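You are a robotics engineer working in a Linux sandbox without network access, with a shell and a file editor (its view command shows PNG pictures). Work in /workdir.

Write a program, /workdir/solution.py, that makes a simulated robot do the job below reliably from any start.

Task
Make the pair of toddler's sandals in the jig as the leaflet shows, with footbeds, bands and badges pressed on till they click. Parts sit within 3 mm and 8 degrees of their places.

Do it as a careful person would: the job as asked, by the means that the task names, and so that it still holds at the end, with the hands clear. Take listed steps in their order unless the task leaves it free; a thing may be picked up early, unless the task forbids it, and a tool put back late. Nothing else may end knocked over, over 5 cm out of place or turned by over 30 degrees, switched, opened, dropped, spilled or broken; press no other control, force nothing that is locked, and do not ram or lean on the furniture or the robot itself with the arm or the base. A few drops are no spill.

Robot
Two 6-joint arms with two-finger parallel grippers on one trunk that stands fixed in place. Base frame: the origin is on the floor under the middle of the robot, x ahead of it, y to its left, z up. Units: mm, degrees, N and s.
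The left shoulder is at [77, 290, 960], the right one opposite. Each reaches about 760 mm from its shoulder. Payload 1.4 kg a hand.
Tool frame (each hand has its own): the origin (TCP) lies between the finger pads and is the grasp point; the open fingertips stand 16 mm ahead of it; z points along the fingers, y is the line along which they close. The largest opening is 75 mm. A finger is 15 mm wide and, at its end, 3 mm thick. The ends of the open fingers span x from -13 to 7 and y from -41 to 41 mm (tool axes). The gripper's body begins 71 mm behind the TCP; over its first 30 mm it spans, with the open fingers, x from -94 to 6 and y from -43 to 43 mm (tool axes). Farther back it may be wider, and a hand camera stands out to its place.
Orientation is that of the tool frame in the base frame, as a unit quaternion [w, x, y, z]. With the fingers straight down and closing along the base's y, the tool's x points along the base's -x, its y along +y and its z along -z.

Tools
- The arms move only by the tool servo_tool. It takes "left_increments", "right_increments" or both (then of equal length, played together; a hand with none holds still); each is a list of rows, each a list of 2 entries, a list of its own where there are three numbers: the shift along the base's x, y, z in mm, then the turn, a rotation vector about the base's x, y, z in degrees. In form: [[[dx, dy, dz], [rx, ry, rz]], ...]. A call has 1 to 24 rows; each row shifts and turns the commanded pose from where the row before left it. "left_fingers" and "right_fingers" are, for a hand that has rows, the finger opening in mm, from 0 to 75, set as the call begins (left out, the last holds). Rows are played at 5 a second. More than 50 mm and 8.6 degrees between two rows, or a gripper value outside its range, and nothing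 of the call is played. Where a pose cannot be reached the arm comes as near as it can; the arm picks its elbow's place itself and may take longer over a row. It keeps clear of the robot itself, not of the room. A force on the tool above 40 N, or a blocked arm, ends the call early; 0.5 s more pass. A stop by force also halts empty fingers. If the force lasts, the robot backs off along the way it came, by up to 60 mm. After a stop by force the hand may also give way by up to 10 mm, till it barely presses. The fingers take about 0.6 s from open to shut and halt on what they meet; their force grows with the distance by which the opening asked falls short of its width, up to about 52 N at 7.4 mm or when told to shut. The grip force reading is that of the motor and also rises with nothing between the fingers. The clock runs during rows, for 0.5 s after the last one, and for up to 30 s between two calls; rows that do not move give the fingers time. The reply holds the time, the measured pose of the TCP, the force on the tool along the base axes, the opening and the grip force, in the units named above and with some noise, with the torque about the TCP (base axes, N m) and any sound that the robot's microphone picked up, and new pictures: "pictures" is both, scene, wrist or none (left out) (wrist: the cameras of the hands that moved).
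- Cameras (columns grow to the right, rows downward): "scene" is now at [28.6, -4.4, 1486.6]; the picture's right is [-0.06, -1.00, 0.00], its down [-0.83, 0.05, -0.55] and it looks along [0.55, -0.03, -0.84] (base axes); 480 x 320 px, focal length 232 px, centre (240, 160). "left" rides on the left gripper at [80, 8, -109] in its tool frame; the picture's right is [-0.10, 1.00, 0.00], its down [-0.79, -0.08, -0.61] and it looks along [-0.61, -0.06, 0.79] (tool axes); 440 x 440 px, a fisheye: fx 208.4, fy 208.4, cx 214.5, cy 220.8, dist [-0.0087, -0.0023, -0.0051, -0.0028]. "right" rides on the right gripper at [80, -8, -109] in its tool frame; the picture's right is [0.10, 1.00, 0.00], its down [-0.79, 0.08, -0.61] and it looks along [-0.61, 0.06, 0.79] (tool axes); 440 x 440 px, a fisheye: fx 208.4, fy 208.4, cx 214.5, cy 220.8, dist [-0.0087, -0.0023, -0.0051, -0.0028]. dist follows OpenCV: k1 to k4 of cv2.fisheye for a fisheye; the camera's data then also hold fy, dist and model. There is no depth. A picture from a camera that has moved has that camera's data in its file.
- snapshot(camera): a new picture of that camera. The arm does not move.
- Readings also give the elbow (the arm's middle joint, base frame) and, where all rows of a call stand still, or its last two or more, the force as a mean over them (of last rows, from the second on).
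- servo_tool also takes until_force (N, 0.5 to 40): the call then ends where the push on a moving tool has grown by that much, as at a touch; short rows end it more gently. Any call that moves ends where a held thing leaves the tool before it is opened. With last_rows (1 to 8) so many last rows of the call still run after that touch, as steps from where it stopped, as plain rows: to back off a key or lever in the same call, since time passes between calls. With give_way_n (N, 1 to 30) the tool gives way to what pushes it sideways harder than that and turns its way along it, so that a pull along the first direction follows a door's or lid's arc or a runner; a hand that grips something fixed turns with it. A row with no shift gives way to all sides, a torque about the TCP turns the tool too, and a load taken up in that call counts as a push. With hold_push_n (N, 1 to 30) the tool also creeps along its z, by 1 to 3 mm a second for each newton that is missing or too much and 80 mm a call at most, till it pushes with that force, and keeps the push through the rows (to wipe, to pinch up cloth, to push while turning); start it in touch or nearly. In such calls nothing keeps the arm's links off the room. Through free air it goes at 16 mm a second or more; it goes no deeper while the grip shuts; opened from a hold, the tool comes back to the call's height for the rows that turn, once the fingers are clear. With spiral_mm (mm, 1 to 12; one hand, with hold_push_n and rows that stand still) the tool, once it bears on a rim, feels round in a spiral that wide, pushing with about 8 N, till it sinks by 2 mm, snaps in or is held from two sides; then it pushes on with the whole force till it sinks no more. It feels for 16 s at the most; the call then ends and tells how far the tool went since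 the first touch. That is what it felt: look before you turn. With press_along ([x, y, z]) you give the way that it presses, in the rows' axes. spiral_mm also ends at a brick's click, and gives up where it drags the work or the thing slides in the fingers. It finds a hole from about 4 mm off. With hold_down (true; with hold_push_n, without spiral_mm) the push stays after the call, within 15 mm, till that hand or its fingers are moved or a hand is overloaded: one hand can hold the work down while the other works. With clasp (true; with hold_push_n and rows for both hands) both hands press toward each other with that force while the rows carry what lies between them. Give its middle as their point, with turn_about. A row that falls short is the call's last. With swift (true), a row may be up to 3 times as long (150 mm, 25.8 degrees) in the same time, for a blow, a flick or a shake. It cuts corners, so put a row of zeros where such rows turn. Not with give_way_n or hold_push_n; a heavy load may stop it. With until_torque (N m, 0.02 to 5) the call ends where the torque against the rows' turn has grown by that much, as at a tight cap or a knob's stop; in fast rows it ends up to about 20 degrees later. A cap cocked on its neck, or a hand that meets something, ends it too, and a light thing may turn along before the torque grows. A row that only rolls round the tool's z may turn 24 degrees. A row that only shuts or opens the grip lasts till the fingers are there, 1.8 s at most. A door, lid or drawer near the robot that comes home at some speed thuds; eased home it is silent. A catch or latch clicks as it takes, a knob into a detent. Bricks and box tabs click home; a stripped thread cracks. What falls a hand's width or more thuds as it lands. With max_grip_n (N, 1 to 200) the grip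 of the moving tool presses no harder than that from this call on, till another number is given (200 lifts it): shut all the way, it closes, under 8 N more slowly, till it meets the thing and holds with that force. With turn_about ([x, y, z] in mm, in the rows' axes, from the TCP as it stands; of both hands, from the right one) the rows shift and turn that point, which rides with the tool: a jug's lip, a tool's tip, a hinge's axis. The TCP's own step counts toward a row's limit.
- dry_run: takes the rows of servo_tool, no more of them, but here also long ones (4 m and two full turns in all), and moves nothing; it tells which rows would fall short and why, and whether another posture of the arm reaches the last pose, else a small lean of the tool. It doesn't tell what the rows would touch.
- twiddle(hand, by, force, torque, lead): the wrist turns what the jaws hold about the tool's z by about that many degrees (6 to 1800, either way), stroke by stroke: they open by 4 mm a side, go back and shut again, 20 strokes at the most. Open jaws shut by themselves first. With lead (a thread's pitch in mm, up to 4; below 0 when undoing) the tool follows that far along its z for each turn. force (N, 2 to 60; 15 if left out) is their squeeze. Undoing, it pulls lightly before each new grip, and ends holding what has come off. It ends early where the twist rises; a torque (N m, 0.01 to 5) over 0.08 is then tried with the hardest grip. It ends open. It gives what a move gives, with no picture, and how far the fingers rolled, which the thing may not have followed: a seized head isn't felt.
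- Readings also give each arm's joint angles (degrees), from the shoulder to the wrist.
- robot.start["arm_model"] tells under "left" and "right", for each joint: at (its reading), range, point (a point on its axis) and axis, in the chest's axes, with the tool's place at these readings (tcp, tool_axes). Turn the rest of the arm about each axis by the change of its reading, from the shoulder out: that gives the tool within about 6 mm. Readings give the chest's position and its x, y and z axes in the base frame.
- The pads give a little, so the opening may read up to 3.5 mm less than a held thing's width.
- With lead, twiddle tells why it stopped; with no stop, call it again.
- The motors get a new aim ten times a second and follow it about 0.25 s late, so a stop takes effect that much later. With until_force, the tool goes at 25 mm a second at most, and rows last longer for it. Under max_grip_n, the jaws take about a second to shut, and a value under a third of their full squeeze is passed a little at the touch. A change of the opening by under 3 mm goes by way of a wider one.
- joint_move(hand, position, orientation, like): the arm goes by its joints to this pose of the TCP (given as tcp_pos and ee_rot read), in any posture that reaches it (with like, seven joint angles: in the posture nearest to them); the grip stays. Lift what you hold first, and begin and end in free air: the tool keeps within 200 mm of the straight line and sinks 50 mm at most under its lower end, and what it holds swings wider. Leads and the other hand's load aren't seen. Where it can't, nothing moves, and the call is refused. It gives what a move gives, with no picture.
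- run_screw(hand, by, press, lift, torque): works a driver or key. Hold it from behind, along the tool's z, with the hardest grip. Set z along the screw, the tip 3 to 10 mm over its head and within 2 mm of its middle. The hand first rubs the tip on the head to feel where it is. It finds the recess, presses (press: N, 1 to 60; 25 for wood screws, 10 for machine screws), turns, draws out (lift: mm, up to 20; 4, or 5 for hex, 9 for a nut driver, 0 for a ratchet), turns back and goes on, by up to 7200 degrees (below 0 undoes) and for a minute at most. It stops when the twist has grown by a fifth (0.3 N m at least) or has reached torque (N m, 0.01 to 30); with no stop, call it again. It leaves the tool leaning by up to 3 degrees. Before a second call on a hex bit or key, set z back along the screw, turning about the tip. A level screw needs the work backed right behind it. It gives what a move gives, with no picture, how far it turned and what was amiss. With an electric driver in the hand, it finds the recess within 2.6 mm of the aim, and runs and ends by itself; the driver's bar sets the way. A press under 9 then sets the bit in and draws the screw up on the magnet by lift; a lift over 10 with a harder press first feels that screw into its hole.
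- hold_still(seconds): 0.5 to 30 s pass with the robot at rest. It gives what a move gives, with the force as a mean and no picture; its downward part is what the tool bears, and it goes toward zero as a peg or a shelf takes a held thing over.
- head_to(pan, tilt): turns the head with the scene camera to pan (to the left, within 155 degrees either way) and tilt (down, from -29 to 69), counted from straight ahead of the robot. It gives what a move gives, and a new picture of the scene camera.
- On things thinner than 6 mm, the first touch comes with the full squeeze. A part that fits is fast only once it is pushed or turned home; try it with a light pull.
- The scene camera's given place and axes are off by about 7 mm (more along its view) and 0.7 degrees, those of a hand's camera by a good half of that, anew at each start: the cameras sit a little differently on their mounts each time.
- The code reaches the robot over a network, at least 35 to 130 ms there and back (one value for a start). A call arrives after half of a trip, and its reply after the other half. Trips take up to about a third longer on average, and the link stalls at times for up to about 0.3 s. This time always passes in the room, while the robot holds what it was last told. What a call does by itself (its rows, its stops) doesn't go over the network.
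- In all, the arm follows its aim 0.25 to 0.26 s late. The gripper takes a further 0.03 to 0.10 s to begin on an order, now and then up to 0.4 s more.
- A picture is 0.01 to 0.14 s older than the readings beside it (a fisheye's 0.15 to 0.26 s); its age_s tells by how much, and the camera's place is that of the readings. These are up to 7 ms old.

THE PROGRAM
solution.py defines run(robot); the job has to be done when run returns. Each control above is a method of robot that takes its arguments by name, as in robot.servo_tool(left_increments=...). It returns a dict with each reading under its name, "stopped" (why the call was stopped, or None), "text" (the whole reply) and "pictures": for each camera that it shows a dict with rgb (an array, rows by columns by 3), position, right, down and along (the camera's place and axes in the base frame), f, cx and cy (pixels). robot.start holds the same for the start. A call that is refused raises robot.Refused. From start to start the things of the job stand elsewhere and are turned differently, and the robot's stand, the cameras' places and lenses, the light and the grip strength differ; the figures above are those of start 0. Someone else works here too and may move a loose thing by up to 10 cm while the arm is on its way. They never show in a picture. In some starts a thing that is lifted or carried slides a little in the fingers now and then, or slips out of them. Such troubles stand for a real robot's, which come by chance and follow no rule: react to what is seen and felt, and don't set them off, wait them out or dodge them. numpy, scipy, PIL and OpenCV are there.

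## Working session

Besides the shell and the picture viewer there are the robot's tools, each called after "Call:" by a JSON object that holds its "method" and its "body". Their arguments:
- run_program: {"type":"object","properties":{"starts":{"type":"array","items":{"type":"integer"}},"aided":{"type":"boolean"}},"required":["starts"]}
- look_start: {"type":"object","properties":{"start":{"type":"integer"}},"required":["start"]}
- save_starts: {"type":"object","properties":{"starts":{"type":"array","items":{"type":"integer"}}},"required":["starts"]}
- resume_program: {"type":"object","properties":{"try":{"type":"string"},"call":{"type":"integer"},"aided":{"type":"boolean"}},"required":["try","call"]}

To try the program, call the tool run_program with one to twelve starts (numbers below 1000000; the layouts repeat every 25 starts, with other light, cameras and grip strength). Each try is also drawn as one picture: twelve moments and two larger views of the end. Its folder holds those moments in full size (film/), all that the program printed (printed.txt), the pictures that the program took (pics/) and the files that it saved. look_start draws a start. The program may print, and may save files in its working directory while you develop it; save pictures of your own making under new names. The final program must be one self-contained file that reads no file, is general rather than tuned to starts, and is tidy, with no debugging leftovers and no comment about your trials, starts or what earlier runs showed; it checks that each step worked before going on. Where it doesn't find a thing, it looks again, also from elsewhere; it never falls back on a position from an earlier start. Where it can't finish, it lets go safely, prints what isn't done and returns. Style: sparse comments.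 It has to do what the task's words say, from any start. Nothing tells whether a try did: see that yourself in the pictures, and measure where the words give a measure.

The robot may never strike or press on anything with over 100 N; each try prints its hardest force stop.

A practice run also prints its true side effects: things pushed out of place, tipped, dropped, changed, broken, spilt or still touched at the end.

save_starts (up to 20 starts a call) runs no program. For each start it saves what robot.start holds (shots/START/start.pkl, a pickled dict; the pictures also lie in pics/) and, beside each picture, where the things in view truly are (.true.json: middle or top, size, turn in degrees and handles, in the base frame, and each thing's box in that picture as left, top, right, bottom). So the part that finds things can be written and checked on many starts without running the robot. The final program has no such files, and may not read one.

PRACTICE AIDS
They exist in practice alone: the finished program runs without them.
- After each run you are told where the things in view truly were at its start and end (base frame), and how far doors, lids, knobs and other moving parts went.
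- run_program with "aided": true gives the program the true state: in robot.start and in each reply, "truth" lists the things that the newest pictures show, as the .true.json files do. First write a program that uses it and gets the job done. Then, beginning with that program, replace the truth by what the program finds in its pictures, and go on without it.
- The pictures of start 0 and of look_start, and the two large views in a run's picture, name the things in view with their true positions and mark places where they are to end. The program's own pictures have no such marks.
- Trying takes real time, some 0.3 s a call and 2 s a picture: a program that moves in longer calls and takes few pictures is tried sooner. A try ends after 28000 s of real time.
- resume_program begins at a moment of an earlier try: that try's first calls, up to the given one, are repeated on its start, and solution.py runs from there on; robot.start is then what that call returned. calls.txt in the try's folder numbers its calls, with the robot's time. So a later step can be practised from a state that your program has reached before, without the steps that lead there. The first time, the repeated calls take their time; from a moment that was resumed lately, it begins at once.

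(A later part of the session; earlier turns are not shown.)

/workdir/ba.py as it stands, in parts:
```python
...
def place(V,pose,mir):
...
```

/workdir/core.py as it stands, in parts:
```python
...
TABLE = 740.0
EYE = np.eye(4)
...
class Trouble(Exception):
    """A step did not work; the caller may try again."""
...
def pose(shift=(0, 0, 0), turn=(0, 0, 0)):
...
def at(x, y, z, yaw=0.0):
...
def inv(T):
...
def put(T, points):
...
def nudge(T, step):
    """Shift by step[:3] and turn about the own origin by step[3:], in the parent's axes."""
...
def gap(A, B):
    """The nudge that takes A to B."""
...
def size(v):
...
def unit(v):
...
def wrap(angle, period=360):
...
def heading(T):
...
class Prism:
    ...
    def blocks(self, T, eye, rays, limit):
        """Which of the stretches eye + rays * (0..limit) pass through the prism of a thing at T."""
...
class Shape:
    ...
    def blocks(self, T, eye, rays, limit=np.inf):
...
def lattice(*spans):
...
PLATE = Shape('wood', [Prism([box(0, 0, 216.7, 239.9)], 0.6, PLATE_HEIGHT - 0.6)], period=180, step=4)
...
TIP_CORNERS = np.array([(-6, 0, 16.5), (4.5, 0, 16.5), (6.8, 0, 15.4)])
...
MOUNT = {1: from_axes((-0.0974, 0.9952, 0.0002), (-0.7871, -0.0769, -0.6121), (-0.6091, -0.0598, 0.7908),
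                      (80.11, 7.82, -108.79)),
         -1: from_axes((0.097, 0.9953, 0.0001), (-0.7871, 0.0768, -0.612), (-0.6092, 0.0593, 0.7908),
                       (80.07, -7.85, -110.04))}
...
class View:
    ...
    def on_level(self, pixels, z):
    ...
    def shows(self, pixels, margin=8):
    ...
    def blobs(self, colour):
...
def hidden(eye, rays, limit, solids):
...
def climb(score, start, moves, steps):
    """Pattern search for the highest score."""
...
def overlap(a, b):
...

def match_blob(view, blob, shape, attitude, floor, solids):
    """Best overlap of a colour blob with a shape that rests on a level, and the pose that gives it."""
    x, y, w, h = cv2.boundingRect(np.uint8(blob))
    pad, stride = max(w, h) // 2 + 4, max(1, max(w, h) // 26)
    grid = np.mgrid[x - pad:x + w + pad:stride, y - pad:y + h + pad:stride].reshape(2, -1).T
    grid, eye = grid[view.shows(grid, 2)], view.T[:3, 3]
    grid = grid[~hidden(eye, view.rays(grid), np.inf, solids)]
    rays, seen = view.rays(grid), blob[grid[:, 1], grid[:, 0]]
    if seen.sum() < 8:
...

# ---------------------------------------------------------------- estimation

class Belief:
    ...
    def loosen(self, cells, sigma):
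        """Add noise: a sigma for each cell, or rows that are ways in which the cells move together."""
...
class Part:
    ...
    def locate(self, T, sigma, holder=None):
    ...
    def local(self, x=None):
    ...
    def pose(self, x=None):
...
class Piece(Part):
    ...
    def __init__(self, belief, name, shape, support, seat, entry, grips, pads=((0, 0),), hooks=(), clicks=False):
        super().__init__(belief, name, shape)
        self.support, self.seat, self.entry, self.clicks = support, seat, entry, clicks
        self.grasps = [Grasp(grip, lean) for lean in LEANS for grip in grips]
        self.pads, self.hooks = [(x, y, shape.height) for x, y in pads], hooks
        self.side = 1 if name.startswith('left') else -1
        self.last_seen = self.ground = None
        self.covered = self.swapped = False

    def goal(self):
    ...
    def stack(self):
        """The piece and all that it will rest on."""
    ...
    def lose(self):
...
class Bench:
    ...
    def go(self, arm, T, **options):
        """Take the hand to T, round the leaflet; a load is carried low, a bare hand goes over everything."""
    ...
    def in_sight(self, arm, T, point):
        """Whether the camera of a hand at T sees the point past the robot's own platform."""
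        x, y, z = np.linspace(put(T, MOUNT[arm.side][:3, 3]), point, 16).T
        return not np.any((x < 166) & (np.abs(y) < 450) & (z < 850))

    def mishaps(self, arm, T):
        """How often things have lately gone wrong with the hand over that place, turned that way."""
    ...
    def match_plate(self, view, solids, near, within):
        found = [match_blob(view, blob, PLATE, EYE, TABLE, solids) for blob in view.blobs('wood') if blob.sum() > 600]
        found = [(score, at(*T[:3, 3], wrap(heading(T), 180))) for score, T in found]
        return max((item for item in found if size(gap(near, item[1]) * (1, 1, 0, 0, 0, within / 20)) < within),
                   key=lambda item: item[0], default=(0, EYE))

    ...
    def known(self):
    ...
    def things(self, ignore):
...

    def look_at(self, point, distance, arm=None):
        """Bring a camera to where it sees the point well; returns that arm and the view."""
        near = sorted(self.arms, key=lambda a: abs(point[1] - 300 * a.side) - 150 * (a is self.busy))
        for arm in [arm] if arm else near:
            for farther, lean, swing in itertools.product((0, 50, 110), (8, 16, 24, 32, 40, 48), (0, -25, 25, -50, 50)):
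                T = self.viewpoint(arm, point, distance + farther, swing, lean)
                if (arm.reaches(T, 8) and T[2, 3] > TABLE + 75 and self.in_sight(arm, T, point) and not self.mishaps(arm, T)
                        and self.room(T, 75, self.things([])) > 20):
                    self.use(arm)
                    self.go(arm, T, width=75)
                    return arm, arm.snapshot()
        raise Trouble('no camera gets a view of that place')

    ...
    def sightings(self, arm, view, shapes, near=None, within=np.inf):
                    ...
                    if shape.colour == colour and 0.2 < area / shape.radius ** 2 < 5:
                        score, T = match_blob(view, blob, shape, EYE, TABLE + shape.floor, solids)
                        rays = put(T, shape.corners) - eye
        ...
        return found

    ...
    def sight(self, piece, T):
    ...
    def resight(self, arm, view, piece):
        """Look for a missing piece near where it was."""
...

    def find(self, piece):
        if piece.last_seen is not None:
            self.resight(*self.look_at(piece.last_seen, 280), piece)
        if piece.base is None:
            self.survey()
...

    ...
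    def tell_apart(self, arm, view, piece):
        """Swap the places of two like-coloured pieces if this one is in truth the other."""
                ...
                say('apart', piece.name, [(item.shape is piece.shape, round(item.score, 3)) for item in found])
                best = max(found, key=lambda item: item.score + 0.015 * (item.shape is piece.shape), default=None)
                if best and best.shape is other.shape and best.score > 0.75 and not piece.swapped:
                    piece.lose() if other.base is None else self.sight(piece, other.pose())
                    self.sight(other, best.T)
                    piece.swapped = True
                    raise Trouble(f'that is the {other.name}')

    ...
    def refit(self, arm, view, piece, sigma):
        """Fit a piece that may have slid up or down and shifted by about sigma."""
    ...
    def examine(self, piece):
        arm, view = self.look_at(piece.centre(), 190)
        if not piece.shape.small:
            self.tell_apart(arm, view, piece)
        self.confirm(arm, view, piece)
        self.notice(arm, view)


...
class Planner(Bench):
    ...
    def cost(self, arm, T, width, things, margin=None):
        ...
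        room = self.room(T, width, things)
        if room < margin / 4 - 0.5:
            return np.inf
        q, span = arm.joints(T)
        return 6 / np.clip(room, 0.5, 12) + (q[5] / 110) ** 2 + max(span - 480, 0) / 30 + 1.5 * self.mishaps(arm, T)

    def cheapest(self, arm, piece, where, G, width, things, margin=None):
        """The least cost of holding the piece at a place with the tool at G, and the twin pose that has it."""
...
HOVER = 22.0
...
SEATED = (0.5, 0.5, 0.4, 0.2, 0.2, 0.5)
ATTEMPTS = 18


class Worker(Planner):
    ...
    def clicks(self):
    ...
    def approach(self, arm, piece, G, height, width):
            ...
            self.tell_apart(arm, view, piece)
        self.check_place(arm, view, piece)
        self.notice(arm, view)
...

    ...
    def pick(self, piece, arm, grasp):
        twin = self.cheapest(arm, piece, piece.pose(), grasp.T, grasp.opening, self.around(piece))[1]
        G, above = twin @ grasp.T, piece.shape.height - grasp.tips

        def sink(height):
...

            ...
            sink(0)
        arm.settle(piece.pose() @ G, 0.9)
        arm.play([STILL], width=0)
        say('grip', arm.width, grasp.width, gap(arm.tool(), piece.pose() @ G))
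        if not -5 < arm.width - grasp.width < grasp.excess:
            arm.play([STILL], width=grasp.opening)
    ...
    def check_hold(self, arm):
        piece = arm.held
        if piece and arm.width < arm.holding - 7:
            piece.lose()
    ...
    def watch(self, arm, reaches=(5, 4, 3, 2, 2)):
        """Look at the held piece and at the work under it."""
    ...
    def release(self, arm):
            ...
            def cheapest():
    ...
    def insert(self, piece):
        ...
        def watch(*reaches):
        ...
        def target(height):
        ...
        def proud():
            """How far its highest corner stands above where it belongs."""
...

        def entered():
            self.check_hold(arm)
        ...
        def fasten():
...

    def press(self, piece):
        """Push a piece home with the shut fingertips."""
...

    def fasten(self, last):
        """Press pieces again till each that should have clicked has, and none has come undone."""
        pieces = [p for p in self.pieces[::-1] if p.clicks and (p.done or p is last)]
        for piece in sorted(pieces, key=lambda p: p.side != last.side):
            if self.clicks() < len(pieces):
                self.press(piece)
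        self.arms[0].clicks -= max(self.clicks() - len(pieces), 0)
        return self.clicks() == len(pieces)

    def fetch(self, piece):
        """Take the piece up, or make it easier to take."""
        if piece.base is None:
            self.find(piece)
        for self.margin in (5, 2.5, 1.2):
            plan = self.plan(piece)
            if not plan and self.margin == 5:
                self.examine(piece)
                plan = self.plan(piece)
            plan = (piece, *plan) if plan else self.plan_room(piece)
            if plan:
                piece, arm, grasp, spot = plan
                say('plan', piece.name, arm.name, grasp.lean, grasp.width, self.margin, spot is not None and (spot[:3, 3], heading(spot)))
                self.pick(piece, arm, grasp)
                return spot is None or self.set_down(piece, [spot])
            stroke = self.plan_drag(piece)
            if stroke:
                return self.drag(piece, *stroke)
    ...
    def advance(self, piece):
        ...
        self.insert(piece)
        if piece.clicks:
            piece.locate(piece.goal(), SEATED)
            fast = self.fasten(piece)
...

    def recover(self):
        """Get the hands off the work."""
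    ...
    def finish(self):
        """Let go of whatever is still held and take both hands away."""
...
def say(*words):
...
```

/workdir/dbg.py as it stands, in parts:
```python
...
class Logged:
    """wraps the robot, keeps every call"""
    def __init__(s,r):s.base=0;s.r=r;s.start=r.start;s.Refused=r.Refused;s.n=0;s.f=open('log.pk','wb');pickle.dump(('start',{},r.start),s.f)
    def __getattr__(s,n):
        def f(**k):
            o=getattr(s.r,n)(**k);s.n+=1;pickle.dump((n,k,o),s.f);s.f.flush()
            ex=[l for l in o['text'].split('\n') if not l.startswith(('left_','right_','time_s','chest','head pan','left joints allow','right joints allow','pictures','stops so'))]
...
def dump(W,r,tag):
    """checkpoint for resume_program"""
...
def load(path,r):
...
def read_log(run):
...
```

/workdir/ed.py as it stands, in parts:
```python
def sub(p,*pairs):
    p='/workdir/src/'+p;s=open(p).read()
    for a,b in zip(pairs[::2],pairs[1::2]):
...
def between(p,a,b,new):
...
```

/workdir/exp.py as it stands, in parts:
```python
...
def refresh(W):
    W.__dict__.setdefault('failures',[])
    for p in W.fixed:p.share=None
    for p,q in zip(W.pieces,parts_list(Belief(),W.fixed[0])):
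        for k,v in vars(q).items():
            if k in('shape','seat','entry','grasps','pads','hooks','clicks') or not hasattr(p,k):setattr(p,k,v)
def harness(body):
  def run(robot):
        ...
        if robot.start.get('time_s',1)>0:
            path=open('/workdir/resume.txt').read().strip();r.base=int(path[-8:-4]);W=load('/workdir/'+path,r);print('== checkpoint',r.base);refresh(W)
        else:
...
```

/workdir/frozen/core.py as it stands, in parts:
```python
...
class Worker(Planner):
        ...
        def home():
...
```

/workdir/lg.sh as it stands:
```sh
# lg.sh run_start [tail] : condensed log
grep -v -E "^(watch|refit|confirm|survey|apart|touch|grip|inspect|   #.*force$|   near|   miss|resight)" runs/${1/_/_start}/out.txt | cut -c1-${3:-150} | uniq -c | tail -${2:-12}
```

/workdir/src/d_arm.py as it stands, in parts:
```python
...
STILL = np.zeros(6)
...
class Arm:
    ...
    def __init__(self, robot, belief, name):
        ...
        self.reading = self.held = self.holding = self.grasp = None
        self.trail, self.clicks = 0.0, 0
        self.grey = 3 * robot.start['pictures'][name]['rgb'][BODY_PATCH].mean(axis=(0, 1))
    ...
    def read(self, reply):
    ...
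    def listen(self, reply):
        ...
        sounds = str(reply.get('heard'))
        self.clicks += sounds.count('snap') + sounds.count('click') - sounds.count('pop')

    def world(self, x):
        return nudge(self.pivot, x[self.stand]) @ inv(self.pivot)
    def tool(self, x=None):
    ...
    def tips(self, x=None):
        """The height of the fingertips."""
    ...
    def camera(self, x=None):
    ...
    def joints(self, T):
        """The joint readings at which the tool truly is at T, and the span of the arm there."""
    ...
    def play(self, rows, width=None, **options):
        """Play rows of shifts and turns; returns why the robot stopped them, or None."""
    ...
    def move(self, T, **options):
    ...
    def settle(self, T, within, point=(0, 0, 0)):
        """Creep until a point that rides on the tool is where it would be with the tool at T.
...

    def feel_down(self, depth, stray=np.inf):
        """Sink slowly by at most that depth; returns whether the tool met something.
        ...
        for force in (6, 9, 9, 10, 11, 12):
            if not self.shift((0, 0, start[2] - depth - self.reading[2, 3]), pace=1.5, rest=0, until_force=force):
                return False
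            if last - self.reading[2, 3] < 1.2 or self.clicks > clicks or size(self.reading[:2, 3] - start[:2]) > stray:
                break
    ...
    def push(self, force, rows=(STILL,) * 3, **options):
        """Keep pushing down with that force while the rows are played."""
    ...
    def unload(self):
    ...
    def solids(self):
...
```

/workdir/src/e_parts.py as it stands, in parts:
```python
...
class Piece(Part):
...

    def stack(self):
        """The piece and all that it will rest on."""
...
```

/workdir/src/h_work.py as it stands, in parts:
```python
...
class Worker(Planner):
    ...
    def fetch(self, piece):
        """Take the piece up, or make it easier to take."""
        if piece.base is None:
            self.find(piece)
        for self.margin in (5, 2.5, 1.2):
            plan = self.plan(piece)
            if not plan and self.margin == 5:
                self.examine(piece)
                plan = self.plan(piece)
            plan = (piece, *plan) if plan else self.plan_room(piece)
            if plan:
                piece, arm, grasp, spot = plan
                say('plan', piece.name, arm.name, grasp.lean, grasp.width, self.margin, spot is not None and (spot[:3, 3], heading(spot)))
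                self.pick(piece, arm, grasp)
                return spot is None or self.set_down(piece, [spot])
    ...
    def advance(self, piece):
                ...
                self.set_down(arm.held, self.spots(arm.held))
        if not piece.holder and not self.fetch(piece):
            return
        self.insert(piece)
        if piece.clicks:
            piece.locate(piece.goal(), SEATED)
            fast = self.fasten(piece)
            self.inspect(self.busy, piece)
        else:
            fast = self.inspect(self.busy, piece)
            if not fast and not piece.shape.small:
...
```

```bash
cd /workdir; rm -rf src_old3; cp -r src src_old3; cp core.py core_027.py; cat > /tmp/e1.py <<'EOF'
import sys; sys.path.insert(0,'/workdir')
from ed import *
between('c_vision.py','def match_blob(','# ---------------------------------------------------------------- estimation','''class Silhouette:
    """A colour blob on a coarse grid, less the pixels where a solid stands nearer than the given distance."""

    def __init__(self, view, blob, solids, distance=np.inf):
        x, y, w, h = cv2.boundingRect(np.uint8(blob))
        pad, stride = max(w, h) // 2 + 4, max(1, max(w, h) // 26)
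        grid = np.mgrid[x - pad:x + w + pad:stride, y - pad:y + h + pad:stride].reshape(2, -1).T
        grid, self.eye = grid[view.shows(grid, 2)], view.T[:3, 3]
        rays, seen = view.rays(grid), blob[grid[:, 1], grid[:, 0]]
        keep = ~hidden(self.eye, rays, distance, solids) | seen & (distance < np.inf)
        self.grid, self.rays, self.seen = grid[keep], rays[keep], seen[keep]

    def cover(self, shape, T):
        return shape.blocks(T, self.eye, self.rays)


def match_blob(view, blob, shape, floor, solids):
    """Best overlap of a colour blob with a shape that stands on a level, and the pose that gives it."""
    look, level = Silhouette(view, blob, solids), floor + shape.middle[2] - shape.corners[:, 2].min()
    if look.seen.sum() < 8:
        return 0.0, EYE

    def placed(p):
        return at(p[0], p[1], level, p[2]) @ pose(-shape.middle)

    def centre(mask):
        return view.on_level(look.grid[mask].mean(axis=0), level)[:2]

    def score(p):
        return overlap(look.cover(shape, placed(p)), look.seen)

    guesses = [np.r_[centre(look.seen), yaw] for yaw in range(0, shape.period or 1, 15)]
    for p in guesses * 2:
        mask = look.cover(shape, placed(p))
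        if mask.any():
            p[:2] += centre(look.seen) - centre(mask)
    moves = (shape.radius / 80 + 0.2, shape.radius / 80 + 0.2, bool(shape.period))
    best, p = max((climb(score, p, moves, (4, 4, 4, 2, 2, 1, 1)) for p in sorted(guesses, key=score)[-2:]),
                  key=lambda item: item[0])
    return best, placed(p)


def meeting(looks, masks):
    """Where the middles of those pixels meet in space; with one look, a little above the bench."""
    A = np.diag([0, 0, 0.004])
    b = A @ (0, 0, TABLE + 20)
    for look, mask in zip(looks, masks):
        ray = unit(look.rays[mask].mean(axis=0))
        off_ray = np.eye(3) - np.outer(ray, ray)
        A, b = A + off_ray, b + off_ray @ look.eye
    return np.linalg.solve(A, b)


def match_views(looks, shape):
    """Best overlap of silhouettes from several sides with a shape in any attitude, and the pose that gives it."""
    def placed(T):
        return T @ pose(-shape.middle)

    def score(T):
        sunk = max(TABLE - 1 - put(placed(T), shape.corners)[:, 2].min(), 0)
        return np.mean([overlap(look.cover(shape, placed(T)), look.seen) for look in looks]) + 0.02 * T[2, 2] - 0.02 * sunk

    def refined(T):
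        moves = [shape.radius / 80 + 0.15] * 3 + [1.5] * 3
        best, p = climb(lambda p: score(nudge(T, p)), np.zeros(6), moves, (5, 5, 5, 3, 3, 3, 2, 2, 1, 1, 1))
        return best, placed(nudge(T, p))

    middle = meeting(looks, [look.seen for look in looks])
    guesses = [at(*middle, yaw) @ pose(turn=(0, tilt, 0)) @ at(0, 0, 0, spin) for yaw in range(0, 360, 20)
               for tilt in (0, 30, 60, 90) for spin in range(0, tilt and shape.period or 1, 45)]
    for T in guesses:
        masks = [look.cover(shape, placed(T)) for look in looks]
        if all(mask.any() for mask in masks):
            T[:3, 3] += middle - meeting(looks, masks)
    return max(map(refined, sorted(guesses, key=score)[-6:]), key=lambda item: item[0])


''')
sub('f_bench.py','match_blob(view, blob, PLATE, EYE, TABLE, solids)','match_blob(view, blob, PLATE, TABLE, solids)',
 'match_blob(view, blob, shape, EYE, TABLE + shape.floor, solids)','match_blob(view, blob, shape, TABLE + shape.floor, solids)',
 '''        x, y, z = np.linspace(put(T, MOUNT[arm.side][:3, 3]), point, 16).T
        return not np.any((x < 166) & (np.abs(y) < 450) & (z < 850))''',
 '''        x, y, z = put(inv(arm.world(self.belief.x)), np.linspace(put(T, MOUNT[arm.side][:3, 3]), point, 24)).T
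        return not np.any((x < 166) & (np.abs(y) < 450) & (z < 850))''',
 '''    def look_at(self, point, distance, arm=None):
        """Bring a camera to where it sees the point well; returns that arm and the view."""
        near = sorted(self.arms, key=lambda a: abs(point[1] - 300 * a.side) - 150 * (a is self.busy))
        for arm in [arm] if arm else near:
            for farther, lean, swing in itertools.product((0, 50, 110), (8, 16, 24, 32, 40, 48), (0, -25, 25, -50, 50)):
''','''    def look_at(self, point, distance, swings=(0, -25, 25, -50, 50)):
        """Bring a camera to where it sees the point well; returns that arm and the view."""
        for arm in sorted(self.arms, key=lambda a: abs(point[1] - 300 * a.side) - 150 * (a is self.busy)):
            for farther, lean, swing in itertools.product((0, 50, 110), (8, 16, 24, 32, 40, 48), swings):
''',
 '''    def find(self, piece):
        if piece.last_seen is not None:
            self.resight(*self.look_at(piece.last_seen, 280), piece)
''','''    def stray(self, arm, view, shape, near, within):
        """The silhouette of the likeliest blob near a point that is of the shape's colour and of no known piece."""
        eye, best = view.T[:3, 3], (np.inf, None)
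        distance = size(near - eye)
        twins = [(p.shape, nudge(p.pose(), np.r_[shift, 0, 0, 0])) for p in self.known() if p.shape.colour == shape.colour
                 for shift in lattice((-2, 2, 2), (-2, 2, 2), (-2, 2, 2))]
        for blob in view.blobs(shape.colour):
            blob[blob.copy()] = ~hidden(eye, view.rays(np.argwhere(blob)[:, ::-1]), np.inf, twins)
            if 0.25 < blob.sum() * (distance / view.focal[0] / shape.radius) ** 2 < 5:
                point = view.on_level(np.argwhere(blob)[:, ::-1].mean(axis=0), near[2])
                if self.on_bench(point) and size(point - near) < within:
                    best = min(best, ((size(point - near) + within / 2) / blob.sum(), blob), key=lambda item: item[0])
        if best[1] is not None:
            return Silhouette(view, best[1], arm.solids() + self.things([]) + twins, distance)

    def hunt(self, piece):
        """Look from three sides for a piece that may have tipped over or landed on something."""
        near, looks = piece.last_seen, []
        for distance, swings in ((270, (0, -25, 25, -50, 50)), (180, (-45, -30, -15, 0, 25)), (180, (45, 30, 15, 0, -25)),
                                 (150, (0, -15, 15, -30, 30))):
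            arm, view = self.look_at(near, distance, swings)
            look = self.stray(arm, view, piece.shape, near, 45 + piece.shape.radius / 2 if looks else 190)
            if look and look.seen.any():
                looks.append(look)
                near = meeting(looks, [look.seen for look in looks])
        if len(looks) < 2:
            return
        score, T = match_views(looks[-3:], piece.shape)
        level = TABLE + piece.shape.floor
        on_bench = put(T, piece.shape.corners)[:, 2].min() < level + 5 and PLATE.distance(self.jig, put(T, piece.shape.corners)) > 0
        say('hunt', piece.name, len(looks), score, put(T, piece.shape.middle), heading(T), T[:3, 2], on_bench)
        if score > 0.55 and on_bench and T[2, 2] > 0.97:
            self.sight(piece, at(*put(T, piece.shape.middle)[:2], level, heading(T)) @ pose(-piece.shape.middle * (1, 1, 0)))
        elif score > 0.55:
            piece.locate(T, (1.5, 1.5, 1, 3, 3, 3))
            piece.ground = None

    def find(self, piece):
        if piece.last_seen is not None:
            self.hunt(piece)
''',
 '''                if best and best.shape is other.shape and best.score > 0.75 and not piece.swapped:
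                    piece.lose() if other.base is None else self.sight(piece, other.pose())
                    self.sight(other, best.T)
                    piece.swapped = True
''','''                if best and best.shape is other.shape and best.score > 0.85:
                    piece.lose() if other.base is None else self.sight(piece, other.pose())
                    self.sight(other, best.T)
''','0.015 * (item.shape is piece.shape)','0.03 * (item.shape is piece.shape)',
 '''        if not piece.shape.small:
            self.tell_apart(arm, view, piece)
''','''        if len(self.failures) > 1 and piece.ground and not piece.shape.small:
            self.tell_apart(arm, view, piece)
''')
sub('e_parts.py','self.covered = self.swapped = False','self.covered = False')
sub('g_plan.py','''        if room < margin / 4 - 0.5:
            return np.inf
        q, span = arm.joints(T)
        return 6 / np.clip(room, 0.5, 12) + (q[5] / 110) ** 2 + max(span - 480, 0) / 30 + 1.5 * self.mishaps(arm, T)
''','''        if room < margin / 4 - 0.5 or put(T, TIP_CORNERS)[:, 2].min() - abs(T[2, 1]) * width / 2 < TABLE + 0.5:
            return np.inf
        q, span = arm.joints(T)
        strain = (q[5] / 110) ** 2 + max(span - 480, 0) / 30 + 12 * T[2, 1] ** 2 * (width > 0)
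        return 6 / np.clip(room, 0.5, 12) + strain + 1.5 * self.mishaps(arm, T)
''')
sub('d_arm.py','self.trail, self.clicks = 0.0, 0','self.trail, self.clicks, self.popped = 0.0, 0, False',
 '''sounds.count('click') - sounds.count('pop')
''','''sounds.count('click') - sounds.count('pop')
        self.popped |= 'pop' in sounds
''',
 '''            if not self.shift((0, 0, start[2] - depth - self.reading[2, 3]), pace=1.5, rest=0, until_force=force):
                return False
''','''            stopped = self.shift((0, 0, start[2] - depth - self.reading[2, 3]), pace=1.5, rest=0, until_force=force)
            if not stopped or self.emptied():
                return False
''',
 '''    def feel_down(''','''    def emptied(self):
        """Whether the fingers have lost what they held."""
        return self.held is not None and self.width < self.holding - 7

    def feel_down(''')
sub('h_work.py','''        if not piece.shape.small:
            self.tell_apart(arm, view, piece)
        self.check_place''','''        self.check_place''',
 '''        G, above = twin @ grasp.T, piece.shape.height - grasp.tips
''','''        G = twin @ grasp.T
        above = put(piece.pose(), piece.shape.corners)[:, 2].max() - put(piece.pose() @ G, TIP_CORNERS)[:, 2].min()
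''',
 '''        arm.settle(piece.pose() @ G, 0.9)
        arm.play([STILL], width=0)
        say('grip', arm.width, grasp.width, gap(arm.tool(), piece.pose() @ G))
''','''        for tries_left in (3, 2, 1, 0):
            arm.settle(piece.pose() @ G, 0.9)
            arm.play([STILL], width=0)
            say('grip', arm.width, grasp.width, gap(arm.tool(), piece.pose() @ G))
            # The arm may creep on while the fingers close.
            if not tries_left or size(gap(arm.tool(), piece.pose() @ G)[:3]) < (2.4 if piece.shape.small else 3.2):
                break
            arm.play([STILL], width=grasp.opening)
''',
 'if piece and arm.width < arm.holding - 7:','if arm.emptied():',
 "ATTEMPTS = 18\n","PECKS = (0, 0, -1.6, 1.6, -3.2, 3.2)\nATTEMPTS = 18\n")
between('h_work.py','''        def entered():''','''    def press(self''','''        def entered(aim, allowed):
            self.check_hold(arm)
            say('   miss', gap(piece.goal() @ twin, piece.pose()), proud(), arm.force, self.clicks() - clicks, arm.tips() - piece.goal()[2, 3] - piece.entry)
            if not (piece.clicks or piece.shape.small):
                watch()
            off = gap(piece.goal(), piece.pose())[:2] - aim[:2]
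            return self.clicks() > clicks or size(off) < 3.5 and proud() < np.clip(allowed, piece.entry - 4.5, piece.entry - 2.2)

        def peck(spiral):
            # A picture tells least along its line of sight, so that is where the piece is tried.
            ahead = unit((piece.centre() - arm.camera()[:3, 3]) * (1, 1, 0))
            for k, offset in enumerate(PECKS):
                arm.unload()
                arm.settle(pose(ahead * offset) @ target(piece.entry + 3), 0.7, point=piece.local()[:3, 3])
                say('   near', offset, gap(piece.goal() @ twin, piece.pose()))
                arm.feel_down(proud() + 18, stray=2.5)
                if entered(ahead * offset, 2.8 + k):
                    return True
            if spiral:
                arm.settle(target(piece.entry + 2), 1.0, point=piece.local()[:3, 3])
                arm.push(9, [STILL], spiral_mm=4)
                return entered(STILL, np.inf)

        twin = cheapest()
        self.go(arm, target(piece.entry + HOVER))
        watch((9, 6, 4, 3, 2, 2))
        for spiral in (False, False, True):
            twin = cheapest()
            arm.move(target(piece.entry + 6), until_force=14)
            watch()
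            shown = piece.support.share or 0
            if peck(spiral):
                for twist in (0, 2.5, -2.5)[:1 if piece.shape.small else 3]:
                    if piece.clicks and self.clicks() <= clicks:
                        arm.push(16, [np.array([0, 0, 0, 0, 0, twist * k / 3]) for k in (1, 1, 1, -1, -1, -1)])
                        say('   pushed', gap(piece.goal() @ twin, piece.pose()), proud(), arm.force, self.clicks() - clicks)
                return self.release(arm)
            arm.unload()
            arm.shift((0, 0, piece.entry + 8))
            watch()
            if shown > 0.6 and (piece.support.share or 0) < 0.3:
                # It sticks in its support and has lifted that along.
                say('STUCK')
                arm.feel_down(piece.entry + 26)
                return self.release(arm)
        raise Trouble(f'the {piece.name} does not go in')

    def inspect(self, piece):
        """How far the piece's corners are seen to be from their places."""
        for part in piece.stack()[1:-1]:
            self.belief.loosen(part.cells, (0.4, 0.4, 0.1, 0, 0, 0.25))
        view = self.watch(self.busy)
        piece.locate(piece.goal(), SEATED)
        piece.ground = None
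        self.refit(self.busy, view, piece, (2, 2, 2, 3, 3, 3 * bool(piece.shape.period)))
        off = size(put(piece.pose(), piece.shape.corners) - put(piece.goal(), piece.shape.corners))
        say('inspect', piece.name, piece.share, off.max(), gap(piece.goal(), piece.pose()))
        return off if piece.share > 0.5 else off + np.inf

''')
between('h_work.py','    def fasten(self, last):','    def fetch(','''    def fasten(self, last):
        """Press the piece, and others if a catch came undone, till each that should have clicked has."""
        pieces = [p for p in self.pieces[::-1] if p.clicks and (p.done or p is last)]
        lodged = self.inspect(last).mean() < last.entry - 2.5
        for piece in sorted(pieces, key=lambda p: p.side != last.side):
            if self.clicks() < len(pieces) and (lodged if piece is last else any(arm.popped for arm in self.arms)):
                self.press(piece)
                self.inspect(last)
        if self.clicks() < len(pieces):
            return False
        self.arms[0].clicks -= self.clicks() - len(pieces)
        for arm in self.arms:
            arm.popped = False
        if size(gap(last.goal(), last.pose())) > 3 or last.share < 0.5:
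            last.locate(last.goal(), SEATED)
        return True

    def bed(self, piece):
        """See that a piece without a catch lies home."""
        off = self.inspect(piece).max()
        if 3 < off < 15 and not piece.shape.small:
            self.press(piece)
            off = self.inspect(piece).max()
        return off < 3

''')
between('h_work.py','''        if piece.clicks:
            piece.locate(piece.goal(), SEATED)''','    def recover(','''        piece.done = self.fasten(piece) if piece.clicks else self.bed(piece)
        if not piece.done:
            piece.lose()
            raise Trouble(f'the {piece.name} is not home')
        piece.support.covered = piece.shape.colour == 'blue'

''')
sub('h_work.py','''            if not plan and self.margin == 5:''','''            if self.margin == 5 and (not plan or len(self.failures) % 3 == 2):''')
EOF
python3 /tmp/e1.py && python3 build.py && grep -n "covered" core.py
```

```text
1001:        self.covered = False
1646:        parts = self.fixed + [p for p in self.pieces if p.done and not (p.shape.small or p.covered)]
1849:        piece.support.covered = piece.shape.colour == 'blue'
```

```bash
cd /workdir; cat > /tmp/e2.py <<'EOF'
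import sys; sys.path.insert(0,'/workdir')
from ed import *
sub('e_parts.py','''    def stack(self):''','''    def astray(self):
        """How far each corner is from its place."""
        T, goal, corners = self.pose(), self.goal(), self.shape.corners
        turn = heading(T) - heading(goal)
        return size(put(T, corners) - put(goal @ at(0, 0, 0, turn - wrap(turn, self.shape.period or 0.01)), corners))

    def stack(self):''')
sub('h_work.py','''        off = size(put(piece.pose(), piece.shape.corners) - put(piece.goal(), piece.shape.corners))
        say('inspect', piece.name, piece.share, off.max(), gap(piece.goal(), piece.pose()))
        return off if piece.share > 0.5 else off + np.inf
''','''        say('inspect', piece.name, piece.share, piece.astray().max(), gap(piece.goal(), piece.pose()))
        return piece.astray() + (0 if piece.share > 0.5 else np.inf)
''','''        if piece.base is None:
            self.find(piece)
        for self.margin''','''        for self.margin''',
'''        if not piece.holder and not self.fetch(piece):
            return
        self.insert(piece)
        piece.done = self.fasten(piece) if piece.clicks else self.bed(piece)
        if not piece.done:
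            piece.lose()
            raise Trouble(f'the {piece.name} is not home')
        piece.support.covered = piece.shape.colour == 'blue'
''','''        if piece.base is None:
            self.find(piece)
        if piece.holder or piece.astray().max() > 2.5:
            if not piece.holder and not self.fetch(piece):
                return
            self.insert(piece)
        piece.done = self.fasten(piece) if piece.clicks else self.bed(piece)
        if not piece.done:
            piece.lose()
            raise Trouble(f'the {piece.name} is not home')
        piece.support.covered = piece.shape.colour == 'blue'
''',"if size(gap(last.goal(), last.pose())) > 3 or last.share < 0.5:","if last.astray().max() > 2.5 or last.share < 0.5:")
EOF
python3 /tmp/e2.py && python3 build.py
python3 - <<'EOF'
s=open('/workdir/exp.py').read()
s=s.replace("    for p in W.fixed:p.share=None\n","    for p in W.fixed:p.share=None\n    for a in W.arms:a.__dict__.setdefault('popped',False)\n")
s=s.replace("W=load('/workdir/'+path,r);print('== checkpoint',r.base);refresh(W)","W=load('/workdir/'+path,r);r.base=int(at_[0]) if at_ else r.base;print('== checkpoint',r.base);refresh(W);at_ and [a.read(r.start) for a in W.arms]")
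s=s.replace("path=open('/workdir/resume.txt').read().strip();","path,*at_=open('/workdir/resume.txt').read().split();")
open('/workdir/exp.py','w').write(s)
s=open('/workdir/dbg.py').read()
s=s.replace("            o=getattr(s.r,n)(**k);s.n+=1;","            if s.n>s.cap:raise EOFError('dev cap')\n            o=getattr(s.r,n)(**k);s.n+=1;").replace('''    """wraps the robot, keeps every call"""\n''','''    """wraps the robot, keeps every call"""\n    cap=1100\n''')
open('/workdir/dbg.py','w').write(s)
EOF
grep -n "checkpoint" runs/027_start193/out.txt | head; bash lg.sh 027_193 400 | sed -n '/left heel/,+22p' | head -50; grep -n "checkpoint" runs/027_start199/out.txt | tail -3; python3 calls.py 027_193 186 196 | cut -c1-220
```

```text
18:== checkpoint 47 left sole
46:== checkpoint 87 right sole
72:== checkpoint 121 left light module
93:== checkpoint 147 left squeaker
112:== checkpoint 167 left heel cushion
231:== checkpoint 283 end
      1 == checkpoint 167 left heel cushion
      1 plan left heel cushion left 34 25.4 5 False
      1 the left heel cushion slipped out
      3 the left heel cushion is not where it was
      1 plan left heel cushion right 12 25.4 5 False
      1 the left heel cushion is not where it was
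      1 plan left heel cushion left 12 25.4 5 False
      2 the left heel cushion is not where it was
      1 plan left heel cushion right 12 25.4 5 False
      1 the left heel cushion is not where it was
      1 plan left heel cushion right 12 25.4 5 False
      1 the left heel cushion is not where it was
      1 plan left heel cushion left 12 25.4 5 False
      2 the left heel cushion is not where it was
      1 plan left heel cushion left 12 25.4 5 False
      1 the left heel cushion is not where it was
      1 plan left heel cushion right 12 25.4 5 False
      1 the left heel cushion is not where it was
      1 plan left heel cushion right 12 25.4 5 False
      1 the left heel cushion is not where it was
      1 plan left heel cushion left 20 25.4 5 False
      2 the left heel cushion is not where it was
      1 plan left heel cushion right 20 25.4 5 False
      1 the left heel cushion is not where it was
      1 plan left heel cushion right 20 25.4 5 False
      1 the left heel cushion is not where it was
      1 GAVE UP that step keeps failing
      1 == checkpoint 283 end
      1 ended 02:05:03 cpu 82.485318391
314:== checkpoint 435 right low band
331:== checkpoint 454 left high band
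480:== checkpoint 836 end
186 l 3 [-0.   0.1  3.9 -0.1 -0.1 -0.1] {} -> [380.4, -36.3, 801.3] q [ 46.4  33.7 107.8   4.2  91.    3.8] F [1.3, -2.1, -1.6] w 22.3  
187 l 3 [-0.7 -1.4  1.9 -0.1 -0.1 -0.1] {} -> [379.8, -38.1, 802.9] q [ 46.6  33.6 107.8   4.3  91.    3.8] F [0.6, 0.1, -1.6] w 22.3  
188 l 19 [  0.    0.  -27.1   0.    0.    0. ] {'until_force': 6} -> [381.8, -36.7, 803.2] q [ 46.6  33.6 107.6   4.5  91.8   3.5] F [-1.5, 1.8, 0.1] w 0.0  stopped in row 4 (
189 l 19 [  0.    0.  -27.4   0.    0.    0. ] {'until_force': 9} -> [380.8, -38.6, 801.4] q [ 46.6  33.8 107.8   3.7  91.3   3.9] F [-0.2, 2.5, 4.5] w 0.0  stopped in row 5 (
190 l 18 [  0.    0.  -25.6   0.    0.    0. ] {'until_force': 9} -> [381.1, -38.8, 801.1] q [ 46.7  34.  107.7   3.7  91.4   3.9] F [-1.9, 2.6, 4.2] w 0.0  stopped in row 5 (
191 l 4 [ 0.  0. 30.  0.  0.  0.] {} -> [381.4, -39.1, 827.6] q [ 46.7  30.7 105.8   9.   91.3   3.8] F [0.2, 0.5, -1.7] w 0.0  
192 l 6 [-17.   21.5 112.5  13.   12.8  -3.4] {'left_fingers': 75.0} -> [363.8, -17.5, 942.4] q [45.8 32.  71.4 59.8 88.8  0.4] F [-2.0, 1.8, -0.8] w 75.0  
193 snapshot
194 l 10 [  26.6  -56.7 -110.9    8.8    2.3  -50.1] {'left_fingers': 75.0} -> [390.1, -72.5, 833.1] q [ 50.2  61.8  43.6  69.   84.5 -45.4] F [0.1, 0.2, 0.8] w 75.0  
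195 snapshot
196 l 4 [ 0.  0. 30.  0.  0.  0.] {} -> [390.4, -74.0, 862.3] q [ 50.3  62.1  36.4  75.6  84.5 -45.4] F [-4.6, 5.1, -0.1] w 75.0  
```

```bash
cd /workdir; echo "runs/027_start193/ck_0167.pkl 191" > resume.txt; cat > solution.py <<'EOF'
import sys; sys.path.insert(0,'/workdir')
from exp import *
@harness
def run(W,r):
    r.cap=140
    p=next(p for p in W.pieces if not p.done)
    p.locate(p.goal(),SEATED);p.lose()
    W.fit(p)
    dump(W,r,'end');W.finish()
EOF
ls runs/027_start193 | head -20
```

```text
calls.txt
cases.pk
ck_0047.pkl
ck_0087.pkl
ck_0121.pkl
ck_0147.pkl
ck_0167.pkl
ck_0283.pkl
film
film.png
log.pk
out.txt
pics
printed.txt
solution.py
```

Call:
{"method": "resume_program", "body": {"try": "027_start193", "call": 191, "aided": true}}

```text
start 193: the program ran to its end; ended at 513 s after 105 calls; force stops 1, the hardest at 40 N; side effects: none; picture: runs/028_start193/film.png
truly, at the start (base frame, mm): left sandal sole middle [467.0, 67.0, 752.0], turned 100.0 degrees; heel cushion middle [658.0, 145.0, 748.0], turned -65.0 degrees; squeaker middle [332.0, 111.0, 748.0], turned 70.0 degrees; light module middle [633.0, 342.0, 748.0], turned -71.0 degrees; right sandal sole middle [481.0, -310.0, 752.0], turned 92.0 degrees; heel cushion middle [466.0, -430.0, 748.0], turned 0.0 degrees; squeaker middle [350.0, -447.0, 748.0], turned 83.0 degrees; light module middle [318.0, -366.0, 748.0], turned 29.0 degrees; left sandal footbed middle [470.0, 249.0, 747.0], turned -75.0 degrees; orange low sandal band middle [347.0, 381.0, 763.0], turned -177.0 degrees; teal high sandal band middle [295.0, 260.0, 769.0], turned 99.0 degrees; yellow star badge middle [265.0, -131.0, 759.0], turned -90.0 degrees; right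 sandal footbed middle [646.0, -444.0, 747.0], turned 76.0 degrees; teal low sandal band middle [289.0, -230.0, 763.0], turned 58.0 degrees; orange high sandal band middle [237.0, -350.0, 769.0], turned -12.0 degrees; purple flower badge middle [265.0, -70.0, 759.0], turned -90.0 degrees
truly, at the end (base frame, mm): left sandal sole middle [442.0, -38.0, 764.0], turned -90.0 degrees; heel cushion middle [387.0, -38.0, 771.0], turned -155.0 degrees; squeaker middle [433.0, -37.0, 771.0], turned 56.0 degrees; light module middle [478.0, -38.0, 771.0], turned -90.0 degrees; right sandal sole middle [442.0, -162.0, 764.0], turned -91.0 degrees; left sandal footbed middle [470.0, 249.0, 747.0], turned -75.0 degrees; orange low sandal band middle [347.0, 381.0, 763.0], turned -177.0 degrees; teal high sandal band middle [295.0, 260.0, 769.0], turned 99.0 degrees; yellow star badge middle [265.0, -131.0, 759.0], turned -90.0 degrees; right sandal footbed middle [646.0, -444.0, 747.0], turned 76.0 degrees; teal low sandal band middle [289.0, -230.0, 763.0], turned 58.0 degrees; orange high sandal band middle [237.0, -350.0, 769.0], turned -12.0 degrees; purple flower badge middle [265.0, -70.0, 759.0], turned -90.0 degrees; leaflet middle [731.0, -108.0, 873.0], turned -90.0 degrees
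```

```bash
cd /workdir; grep -v -E "^(watch|   #.*force$|   near)" runs/028_start193/out.txt | cut -c1-200
```

```text
began 03:09:50 /workdir/runs/028_start193
== checkpoint 191
hunt left heel cushion 4 0.93 [387.44 -52.72 776.34] -179.17 [-0.48  0.02  0.88] False
plan left heel cushion right 12 25.4 5 False
confirm left heel cushion 0.95 [386.03 -53.63 775.08] tint 0.99964964
confirm left heel cushion 0.71 [384.75 -53.54 775.94] tint 0.9796746
grip 24.0 25.4 [-0.38 -0.82  0.16 -0.2   0.24  0.16]
refit left heel cushion 0.89 (-7, 0) [ 0.    0.17  2.48 -0.18  0.57  0.03]
refit left heel cushion 0.98 None [ 0.    0.17  2.48 -0.18  0.57  0.03]
   miss [-0.24 -0.    4.85  0.17  0.03  0.53] 4.88 [-0.3  1.2  1.8] 0 7.88
   miss [ 0.24 -0.24  4.66  0.03 -0.25  0.16] 4.71 [-1.3 -2.1  2.4] 0 7.67
   miss [-0.69 -1.01  4.87  0.06 -0.25 -0.  ] 4.93 [-0.1  1.4  2.5] 0 7.89
the left heel cushion slipped out
hunt left heel cushion 4 0.98 [385.7  -52.97 774.71] -82.51 [-0.03 -0.46  0.89] False
plan left heel cushion right 12 25.4 5 False
confirm left heel cushion 0.93 [386.1  -56.8  771.85] tint 0.930231
confirm left heel cushion 0.87 [386.29 -56.34 771.05] tint 0.9424465
grip 23.1 25.4 [-0.86 -1.97 -0.44 -0.92  0.03 -0.04]
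refit left heel cushion 0.58 (7, 0) [-0.9  -0.22 -4.92  0.02  0.32 -0.03]
refit left heel cushion 0.7 None [-0.9  -0.22 -4.91  0.02  0.32 -0.03]
   # 265 stopped in row 3 (right hand): the force on the tool passed its limit at 40 N (the readings are from after the stop)
the right arm met something
the left heel cushion slipped out
hunt left heel cushion 4 0.99 [385.73 -52.03 772.6 ] 178.41 [-0.03 -0.13  0.99] False
confirm left heel cushion 0.94 [385.62 -52.14 772.52] tint 0.99999243
plan left heel cushion right 12 25.4 5 False
confirm left heel cushion 0.91 [386.05 -51.73 771.01] tint 1.0
confirm left heel cushion 0.91 [386.15 -51.65 770.68] tint 1.0
grip 24.1 25.4 [-1.07 -0.59 -0.9  -0.19  0.08 -0.32]
refit left heel cushion 1.0 None [-0.14 -0.15 -0.03  0.16  0.18 -0.05]
refit left heel cushion 0.96 None [-0.14 -0.15 -0.03  0.16  0.18 -0.05]
   miss [ 0.53  0.51  2.9  -0.09  0.01 -0.28] 2.92 [1.3 0.9 2.7] 0 4.59
   miss [ 0.54  0.28  2.53 -0.08 -0.1  -0.29] 2.56 [-0.5  0.6  1.7] 0 4.2
Traceback (most recent call last):
  File "/workdir/exp.py", line 22, in run
    body(W,r)
    ~~~~^^^^^
  File "solution.py", line 8, in run
    W.fit(p)
    ~~~~~^^^
  File "/workdir/core.py", line 1881, in fit
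    self.persist(lambda: self.advance(piece) or piece.done)
    ~~~~~~~~~~~~^^^^^^^^^^^^^^^^^^^^^^^^^^^^^^^^^^^^^^^^^^^
  File "/workdir/core.py", line 1872, in persist
    if step(*details):
       ~~~~^^^^^^^^^^
  File "/workdir/core.py", line 1881, in <lambda>
    self.persist(lambda: self.advance(piece) or piece.done)
                         ~~~~~~~~~~~~^^^^^^^
  File "/workdir/core.py", line 1851, in advance
    piece.done = self.fasten(piece) if piece.clicks else self.bed(piece)
                                                         ~~~~~~~~^^^^^^^
  File "/workdir/core.py", line 1816, in bed
    off = self.inspect(piece).max()
          ~~~~~~~~~~~~^^^^^^^
  File "/workdir/rec.py", line 20, in h
    piece=a[0] if name=='inspect' else a[1]
          ~^^^
IndexError: tuple index out of range
ended 03:12:25 cpu 27.71811431
```

```bash
cd /workdir; sed -i "s/piece=a\[0\] if name=='inspect' else a\[1\]/piece=a[1] if len(a)>1 else a[0]/" rec.py; cat rec.py; cat > tr.py <<'EOF'
# tr.py run key [a b]: truth of things whose name has key, at each snapshot
import sys
from dbg import *
L,base=read_log(sys.argv[1]);a,b=[int(x) for x in sys.argv[3:5]] or (0,9999)
for i,(n,k,o) in enumerate(L):
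    if a<=i+base<=b:
        t=[t for t in o.get('truth',[]) if all(w in t['name'] for w in sys.argv[2].split())]
        if t and n=='snapshot':print(i+base,*[f"{x['centre']} y{x['yaw']} t{x['tilt']} |" for x in t])
EOF
python3 tr.py 028_193 cushion | cut -c1-100; python3 show.py 028_193 192 262 6 2 60; python3 calls.py 028_193 205 232 | cut -c1-200
```

```text
"""records the state before each confirm/refit"""
import pickle,sys,numpy as np
def state(W):
    return dict(x=W.belief.x.copy(),P=W.belief.P.copy(),pieces=[(p.base,p.holder and p.holder.name,p.done,p.covered) for p in W.pieces],
        arms=[(a.q,a.trail,a.width,a.grey.copy(),a.reading,a.load,a.held and a.held.name) for a in W.arms],obstacles=len(W.obstacles))
def restore(W,s):
    W.belief.x,W.belief.P=s['x'].copy(),s['P'].copy()
    A={a.name:a for a in W.arms};N={p.name:p for p in W.pieces}
    for p,(b,h,d,c) in zip(W.pieces,s['pieces']):p.base,p.holder,p.done,p.covered=b,A.get(h),d,c
    for a,v in zip(W.arms,s['arms']):a.q,a.trail,a.width,a.grey,a.reading,a.load=v[:6];a.grey=a.grey.copy();a.held=N.get(v[6])
def install(core,path,index):
    f=open(path,'wb');last={}
    snap=core.Arm.snapshot
    def spy(a):
        v=snap(a);last['i']=index();return v
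    core.Arm.snapshot=spy
    for name in('refit','confirm','inspect'):
        def wrapf(g,name):
            def h(W,arm,*a,**k):
                piece=a[1] if len(a)>1 else a[0]
                s=state(W);i=last['i'] if name!='inspect' else index()+1
                pickle.dump(dict(kind=name,arm=arm.name,piece=piece.name,i=i,state=s),f);f.flush()
                return g(W,arm,*a,**k)
            return h
        setattr(core.Worker,name,wrapf(getattr(core.Worker,name),name))
193 [388.0, -40.0, 774.0] y-89.0 t19 | [466.0, -430.0, 748.0] y0.0 t0 |
195 [388.0, -40.0, 774.0] y-89.0 t19 | [466.0, -430.0, 748.0] y0.0 t0 |
197 [388.0, -40.0, 774.0] y-89.0 t19 | [466.0, -430.0, 748.0] y0.0 t0 |
199 [388.0, -40.0, 774.0] y-89.0 t19 | [466.0, -430.0, 748.0] y0.0 t0 |
202 [388.0, -40.0, 774.0] y-89.0 t19 | [466.0, -430.0, 748.0] y0.0 t0 |
204 [388.0, -40.0, 774.0] y-89.0 t19 | [466.0, -430.0, 748.0] y0.0 t0 |
211 [388.0, -38.0, 798.0] y-59.0 t12 |
213 [388.0, -38.0, 781.0] y-59.0 t12 |
232 [386.0, -39.0, 771.0] y-74.0 t0 |
234 [386.0, -39.0, 771.0] y-74.0 t0 | [466.0, -430.0, 748.0] y0.0 t0 |
236 [386.0, -39.0, 771.0] y-74.0 t0 |
238 [386.0, -39.0, 771.0] y-74.0 t0 |
240 [386.0, -39.0, 771.0] y-74.0 t0 |
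242 [386.0, -39.0, 771.0] y-74.0 t0 |
253 [392.0, -38.0, 798.0] y-111.0 t23 |
255 [392.0, -36.0, 781.0] y-111.0 t22 |
267 [386.0, -37.0, 771.0] y-113.0 t0 |
269 [386.0, -37.0, 771.0] y-113.0 t0 | [466.0, -430.0, 748.0] y0.0 t0 |
271 [386.0, -37.0, 771.0] y-113.0 t0 |
273 [386.0, -37.0, 771.0] y-113.0 t0 |
275 [386.0, -37.0, 771.0] y-113.0 t0 |
277 [386.0, -37.0, 771.0] y-113.0 t0 |
279 [386.0, -37.0, 771.0] y-113.0 t0 |
284 [387.0, -39.0, 801.0] y-154.0 t8 |
286 [387.0, -38.0, 783.0] y-155.0 t8 |
205 r 3 [-1.5 -0.7  0.1 -0.  -1.4  0.1] {} -> [369.6, -34.5, 808.7] q [ 49.3  25.6 121.2   3.7 121.1  40. ] F [1.4, 1.9, -0.5] w 43.0  
206 r 3 [  0.4  -0.6 -18.    0.2  -0.8   0.2] {'until_force': 14} -> [371.1, -34.9, 793.0] q [ 49.3  28.  122.9  -1.5 121.5  39.9] F [0.2, 0.6, 1.3] w 43.0  
207 r 3 [-0.8 -0.1 -1.8 -0.3  0.1  0.2] {} -> [370.2, -35.0, 790.3] q [ 49.4  28.3 123.2  -2.  121.5  39.9] F [0.6, 0.0, 1.6] w 43.0  
208 r 1 [0. 0. 0. 0. 0. 0.] {'right_fingers': 0.0} -> [370.4, -34.2, 790.5] q [ 49.5  28.4 123.1  -2.2 121.7  39.9] F [-1.4, -2.1, 1.8] w 24.0  
209 r 3 [ 0.  0. 22.  0.  0.  0.] {} -> [369.2, -34.8, 810.1] q [ 49.6  25.  122.1   2.4 121.7  39.8] F [1.8, 2.9, -1.1] w 24.0  
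210 r 11 [12.  -2.1  6.8 -6.6 30.6 29.3] {} -> [382.8, -37.8, 819.3] q [38.9 36.3 93.2 37.3 91.5  7.3] F [-3.1, -1.9, 0.5] w 23.8  
211 snapshot
212 r 3 [ -0.5  -0.3 -17.2   0.2  -0.3   0.3] {'until_force': 14} -> [382.3, -37.7, 802.4] q [39.  37.9 94.8 34.  91.5  7.2] F [-0.9, -0.1, 1.2] w 23.6  
213 snapshot
214 r 3 [-0.  -0.1 -2.   0.1 -0.2  0.2] {} -> [381.6, -38.3, 798.4] q [39.  37.8 96.  32.6 91.5  7.2] F [1.3, 1.7, -1.1] w 23.6  
215 r 3 [ 0.6  0.3  1.  -0.1 -0.   0.1] {} -> [382.0, -38.4, 798.7] q [38.9 37.8 95.9 32.6 91.5  7.1] F [-0.7, 0.0, -1.9] w 23.6  
216 r 19 [  0.    0.  -27.1   0.    0.    0. ] {'until_force': 6} -> [382.2, -38.2, 794.5] q [38.9 38.4 96.  32.  91.3  6.6] F [-1.3, 0.6, 2.4] w 23.6  stopped in row 8 (
217 r 16 [  0.    0.  -22.9   0.    0.    0. ] {'until_force': 9} -> [382.2, -38.1, 794.5] q [38.9 38.4 96.  32.  91.3  6.6] F [-0.3, 1.2, 1.8] w 23.6  stopped in row 5 (
218 r 3 [-0.9  1.5  5.2 -0.2 -0.  -0.3] {} -> [381.5, -36.4, 797.4] q [39.2 38.3 95.3 32.9 91.3  6.6] F [-0.7, 0.2, -1.8] w 23.6  
219 r 3 [-0.  -0.4  1.7  0.  -0.2 -0.3] {} -> [381.6, -36.6, 799.3] q [39.3 37.9 95.6 32.8 91.6  6.8] F [1.1, 1.5, -1.0] w 23.6  
220 r 19 [  0.    0.  -27.7   0.    0.    0. ] {'until_force': 6} -> [381.7, -37.2, 794.5] q [39.2 38.3 96.1 31.8 91.6  6.8] F [-2.9, -2.4, 0.0] w 23.6  stopped in row 8 (
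221 r 16 [  0.    0.  -22.9   0.    0.    0. ] {'until_force': 9} -> [381.4, -36.9, 794.3] q [39.2 38.4 96.1 31.7 91.6  6.8] F [-1.3, -2.1, 2.4] w 23.5  stopped in row 5 (
222 r 3 [-1.5 -0.6  5.3 -0.   0.3 -0.2] {} -> [381.2, -37.1, 797.2] q [39.2 37.9 96.1 32.1 91.6  7. ] F [3.2, 1.2, -0.6] w 23.5  
223 r 3 [-0.9 -0.4  1.8 -0.   0.2  0. ] {} -> [380.2, -37.8, 798.3] q [39.2 37.6 96.3 32.4 91.6  7. ] F [2.2, 2.0, -0.8] w 23.5  
224 r 18 [  0.    0.  -26.7   0.    0.    0. ] {'until_force': 6} -> [380.4, -38.0, 794.5] q [39.2 37.9 96.9 31.3 91.6  7.1] F [-0.4, -1.0, 2.0] w 23.5  stopped in row 8 (
225 r 16 [  0.    0.  -22.9   0.    0.    0. ] {'until_force': 9} -> [380.7, -38.0, 794.5] q [39.1 38.  96.6 31.5 91.6  7.1] F [-0.1, 1.4, 2.5] w 23.5  stopped in row 5 (
226 r 3 [ 3.1  0.7  5.2 -0.1  0.2 -0.2] {} -> [383.2, -36.9, 799.4] q [39.  38.1 95.2 33.  91.6  7.2] F [-2.9, -2.5, 0.7] w 23.5  
227 r 19 [  0.    0.  -27.7   0.    0.    0. ] {'until_force': 6} -> [382.2, -37.8, 794.8] q [39.  38.7 95.4 32.6 91.5  7.2] F [-1.6, -0.5, 1.9] w 23.5  stopped in row 6 (
228 r 16 [  0.    0.  -23.1   0.    0.    0. ] {'until_force': 9} -> [378.5, -35.3, 796.1] q [39.2 38.7 95.1 33.5 90.6  7.3] F [-3.4, -1.6, 7.9] w 0.0  stopped in row 6 (
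229 r 3 [0. 0. 3. 0. 0. 0.] {} -> [381.4, -36.1, 797.7] q [39.1 38.6 94.8 33.6 91.2  7.3] F [0.0, 0.1, 0.7] w 0.0  
230 r 4 [ 0.  0. 30.  0.  0.  0.] {} -> [381.5, -36.1, 824.3] q [39.1 35.9 92.6 38.5 91.2  7.3] F [1.1, 0.7, -1.4] w 0.0  
231 r 5 [ -3.7  -1.3 106.1  -2.6   3.4   6.6] {'right_fingers': 75.0} -> [380.1, -39.1, 930.9] q [39.3 33.6 71.3 66.  90.6  1.4] F [-1.1, -1.3, -1.1] w 75.0  
232 snapshot
```

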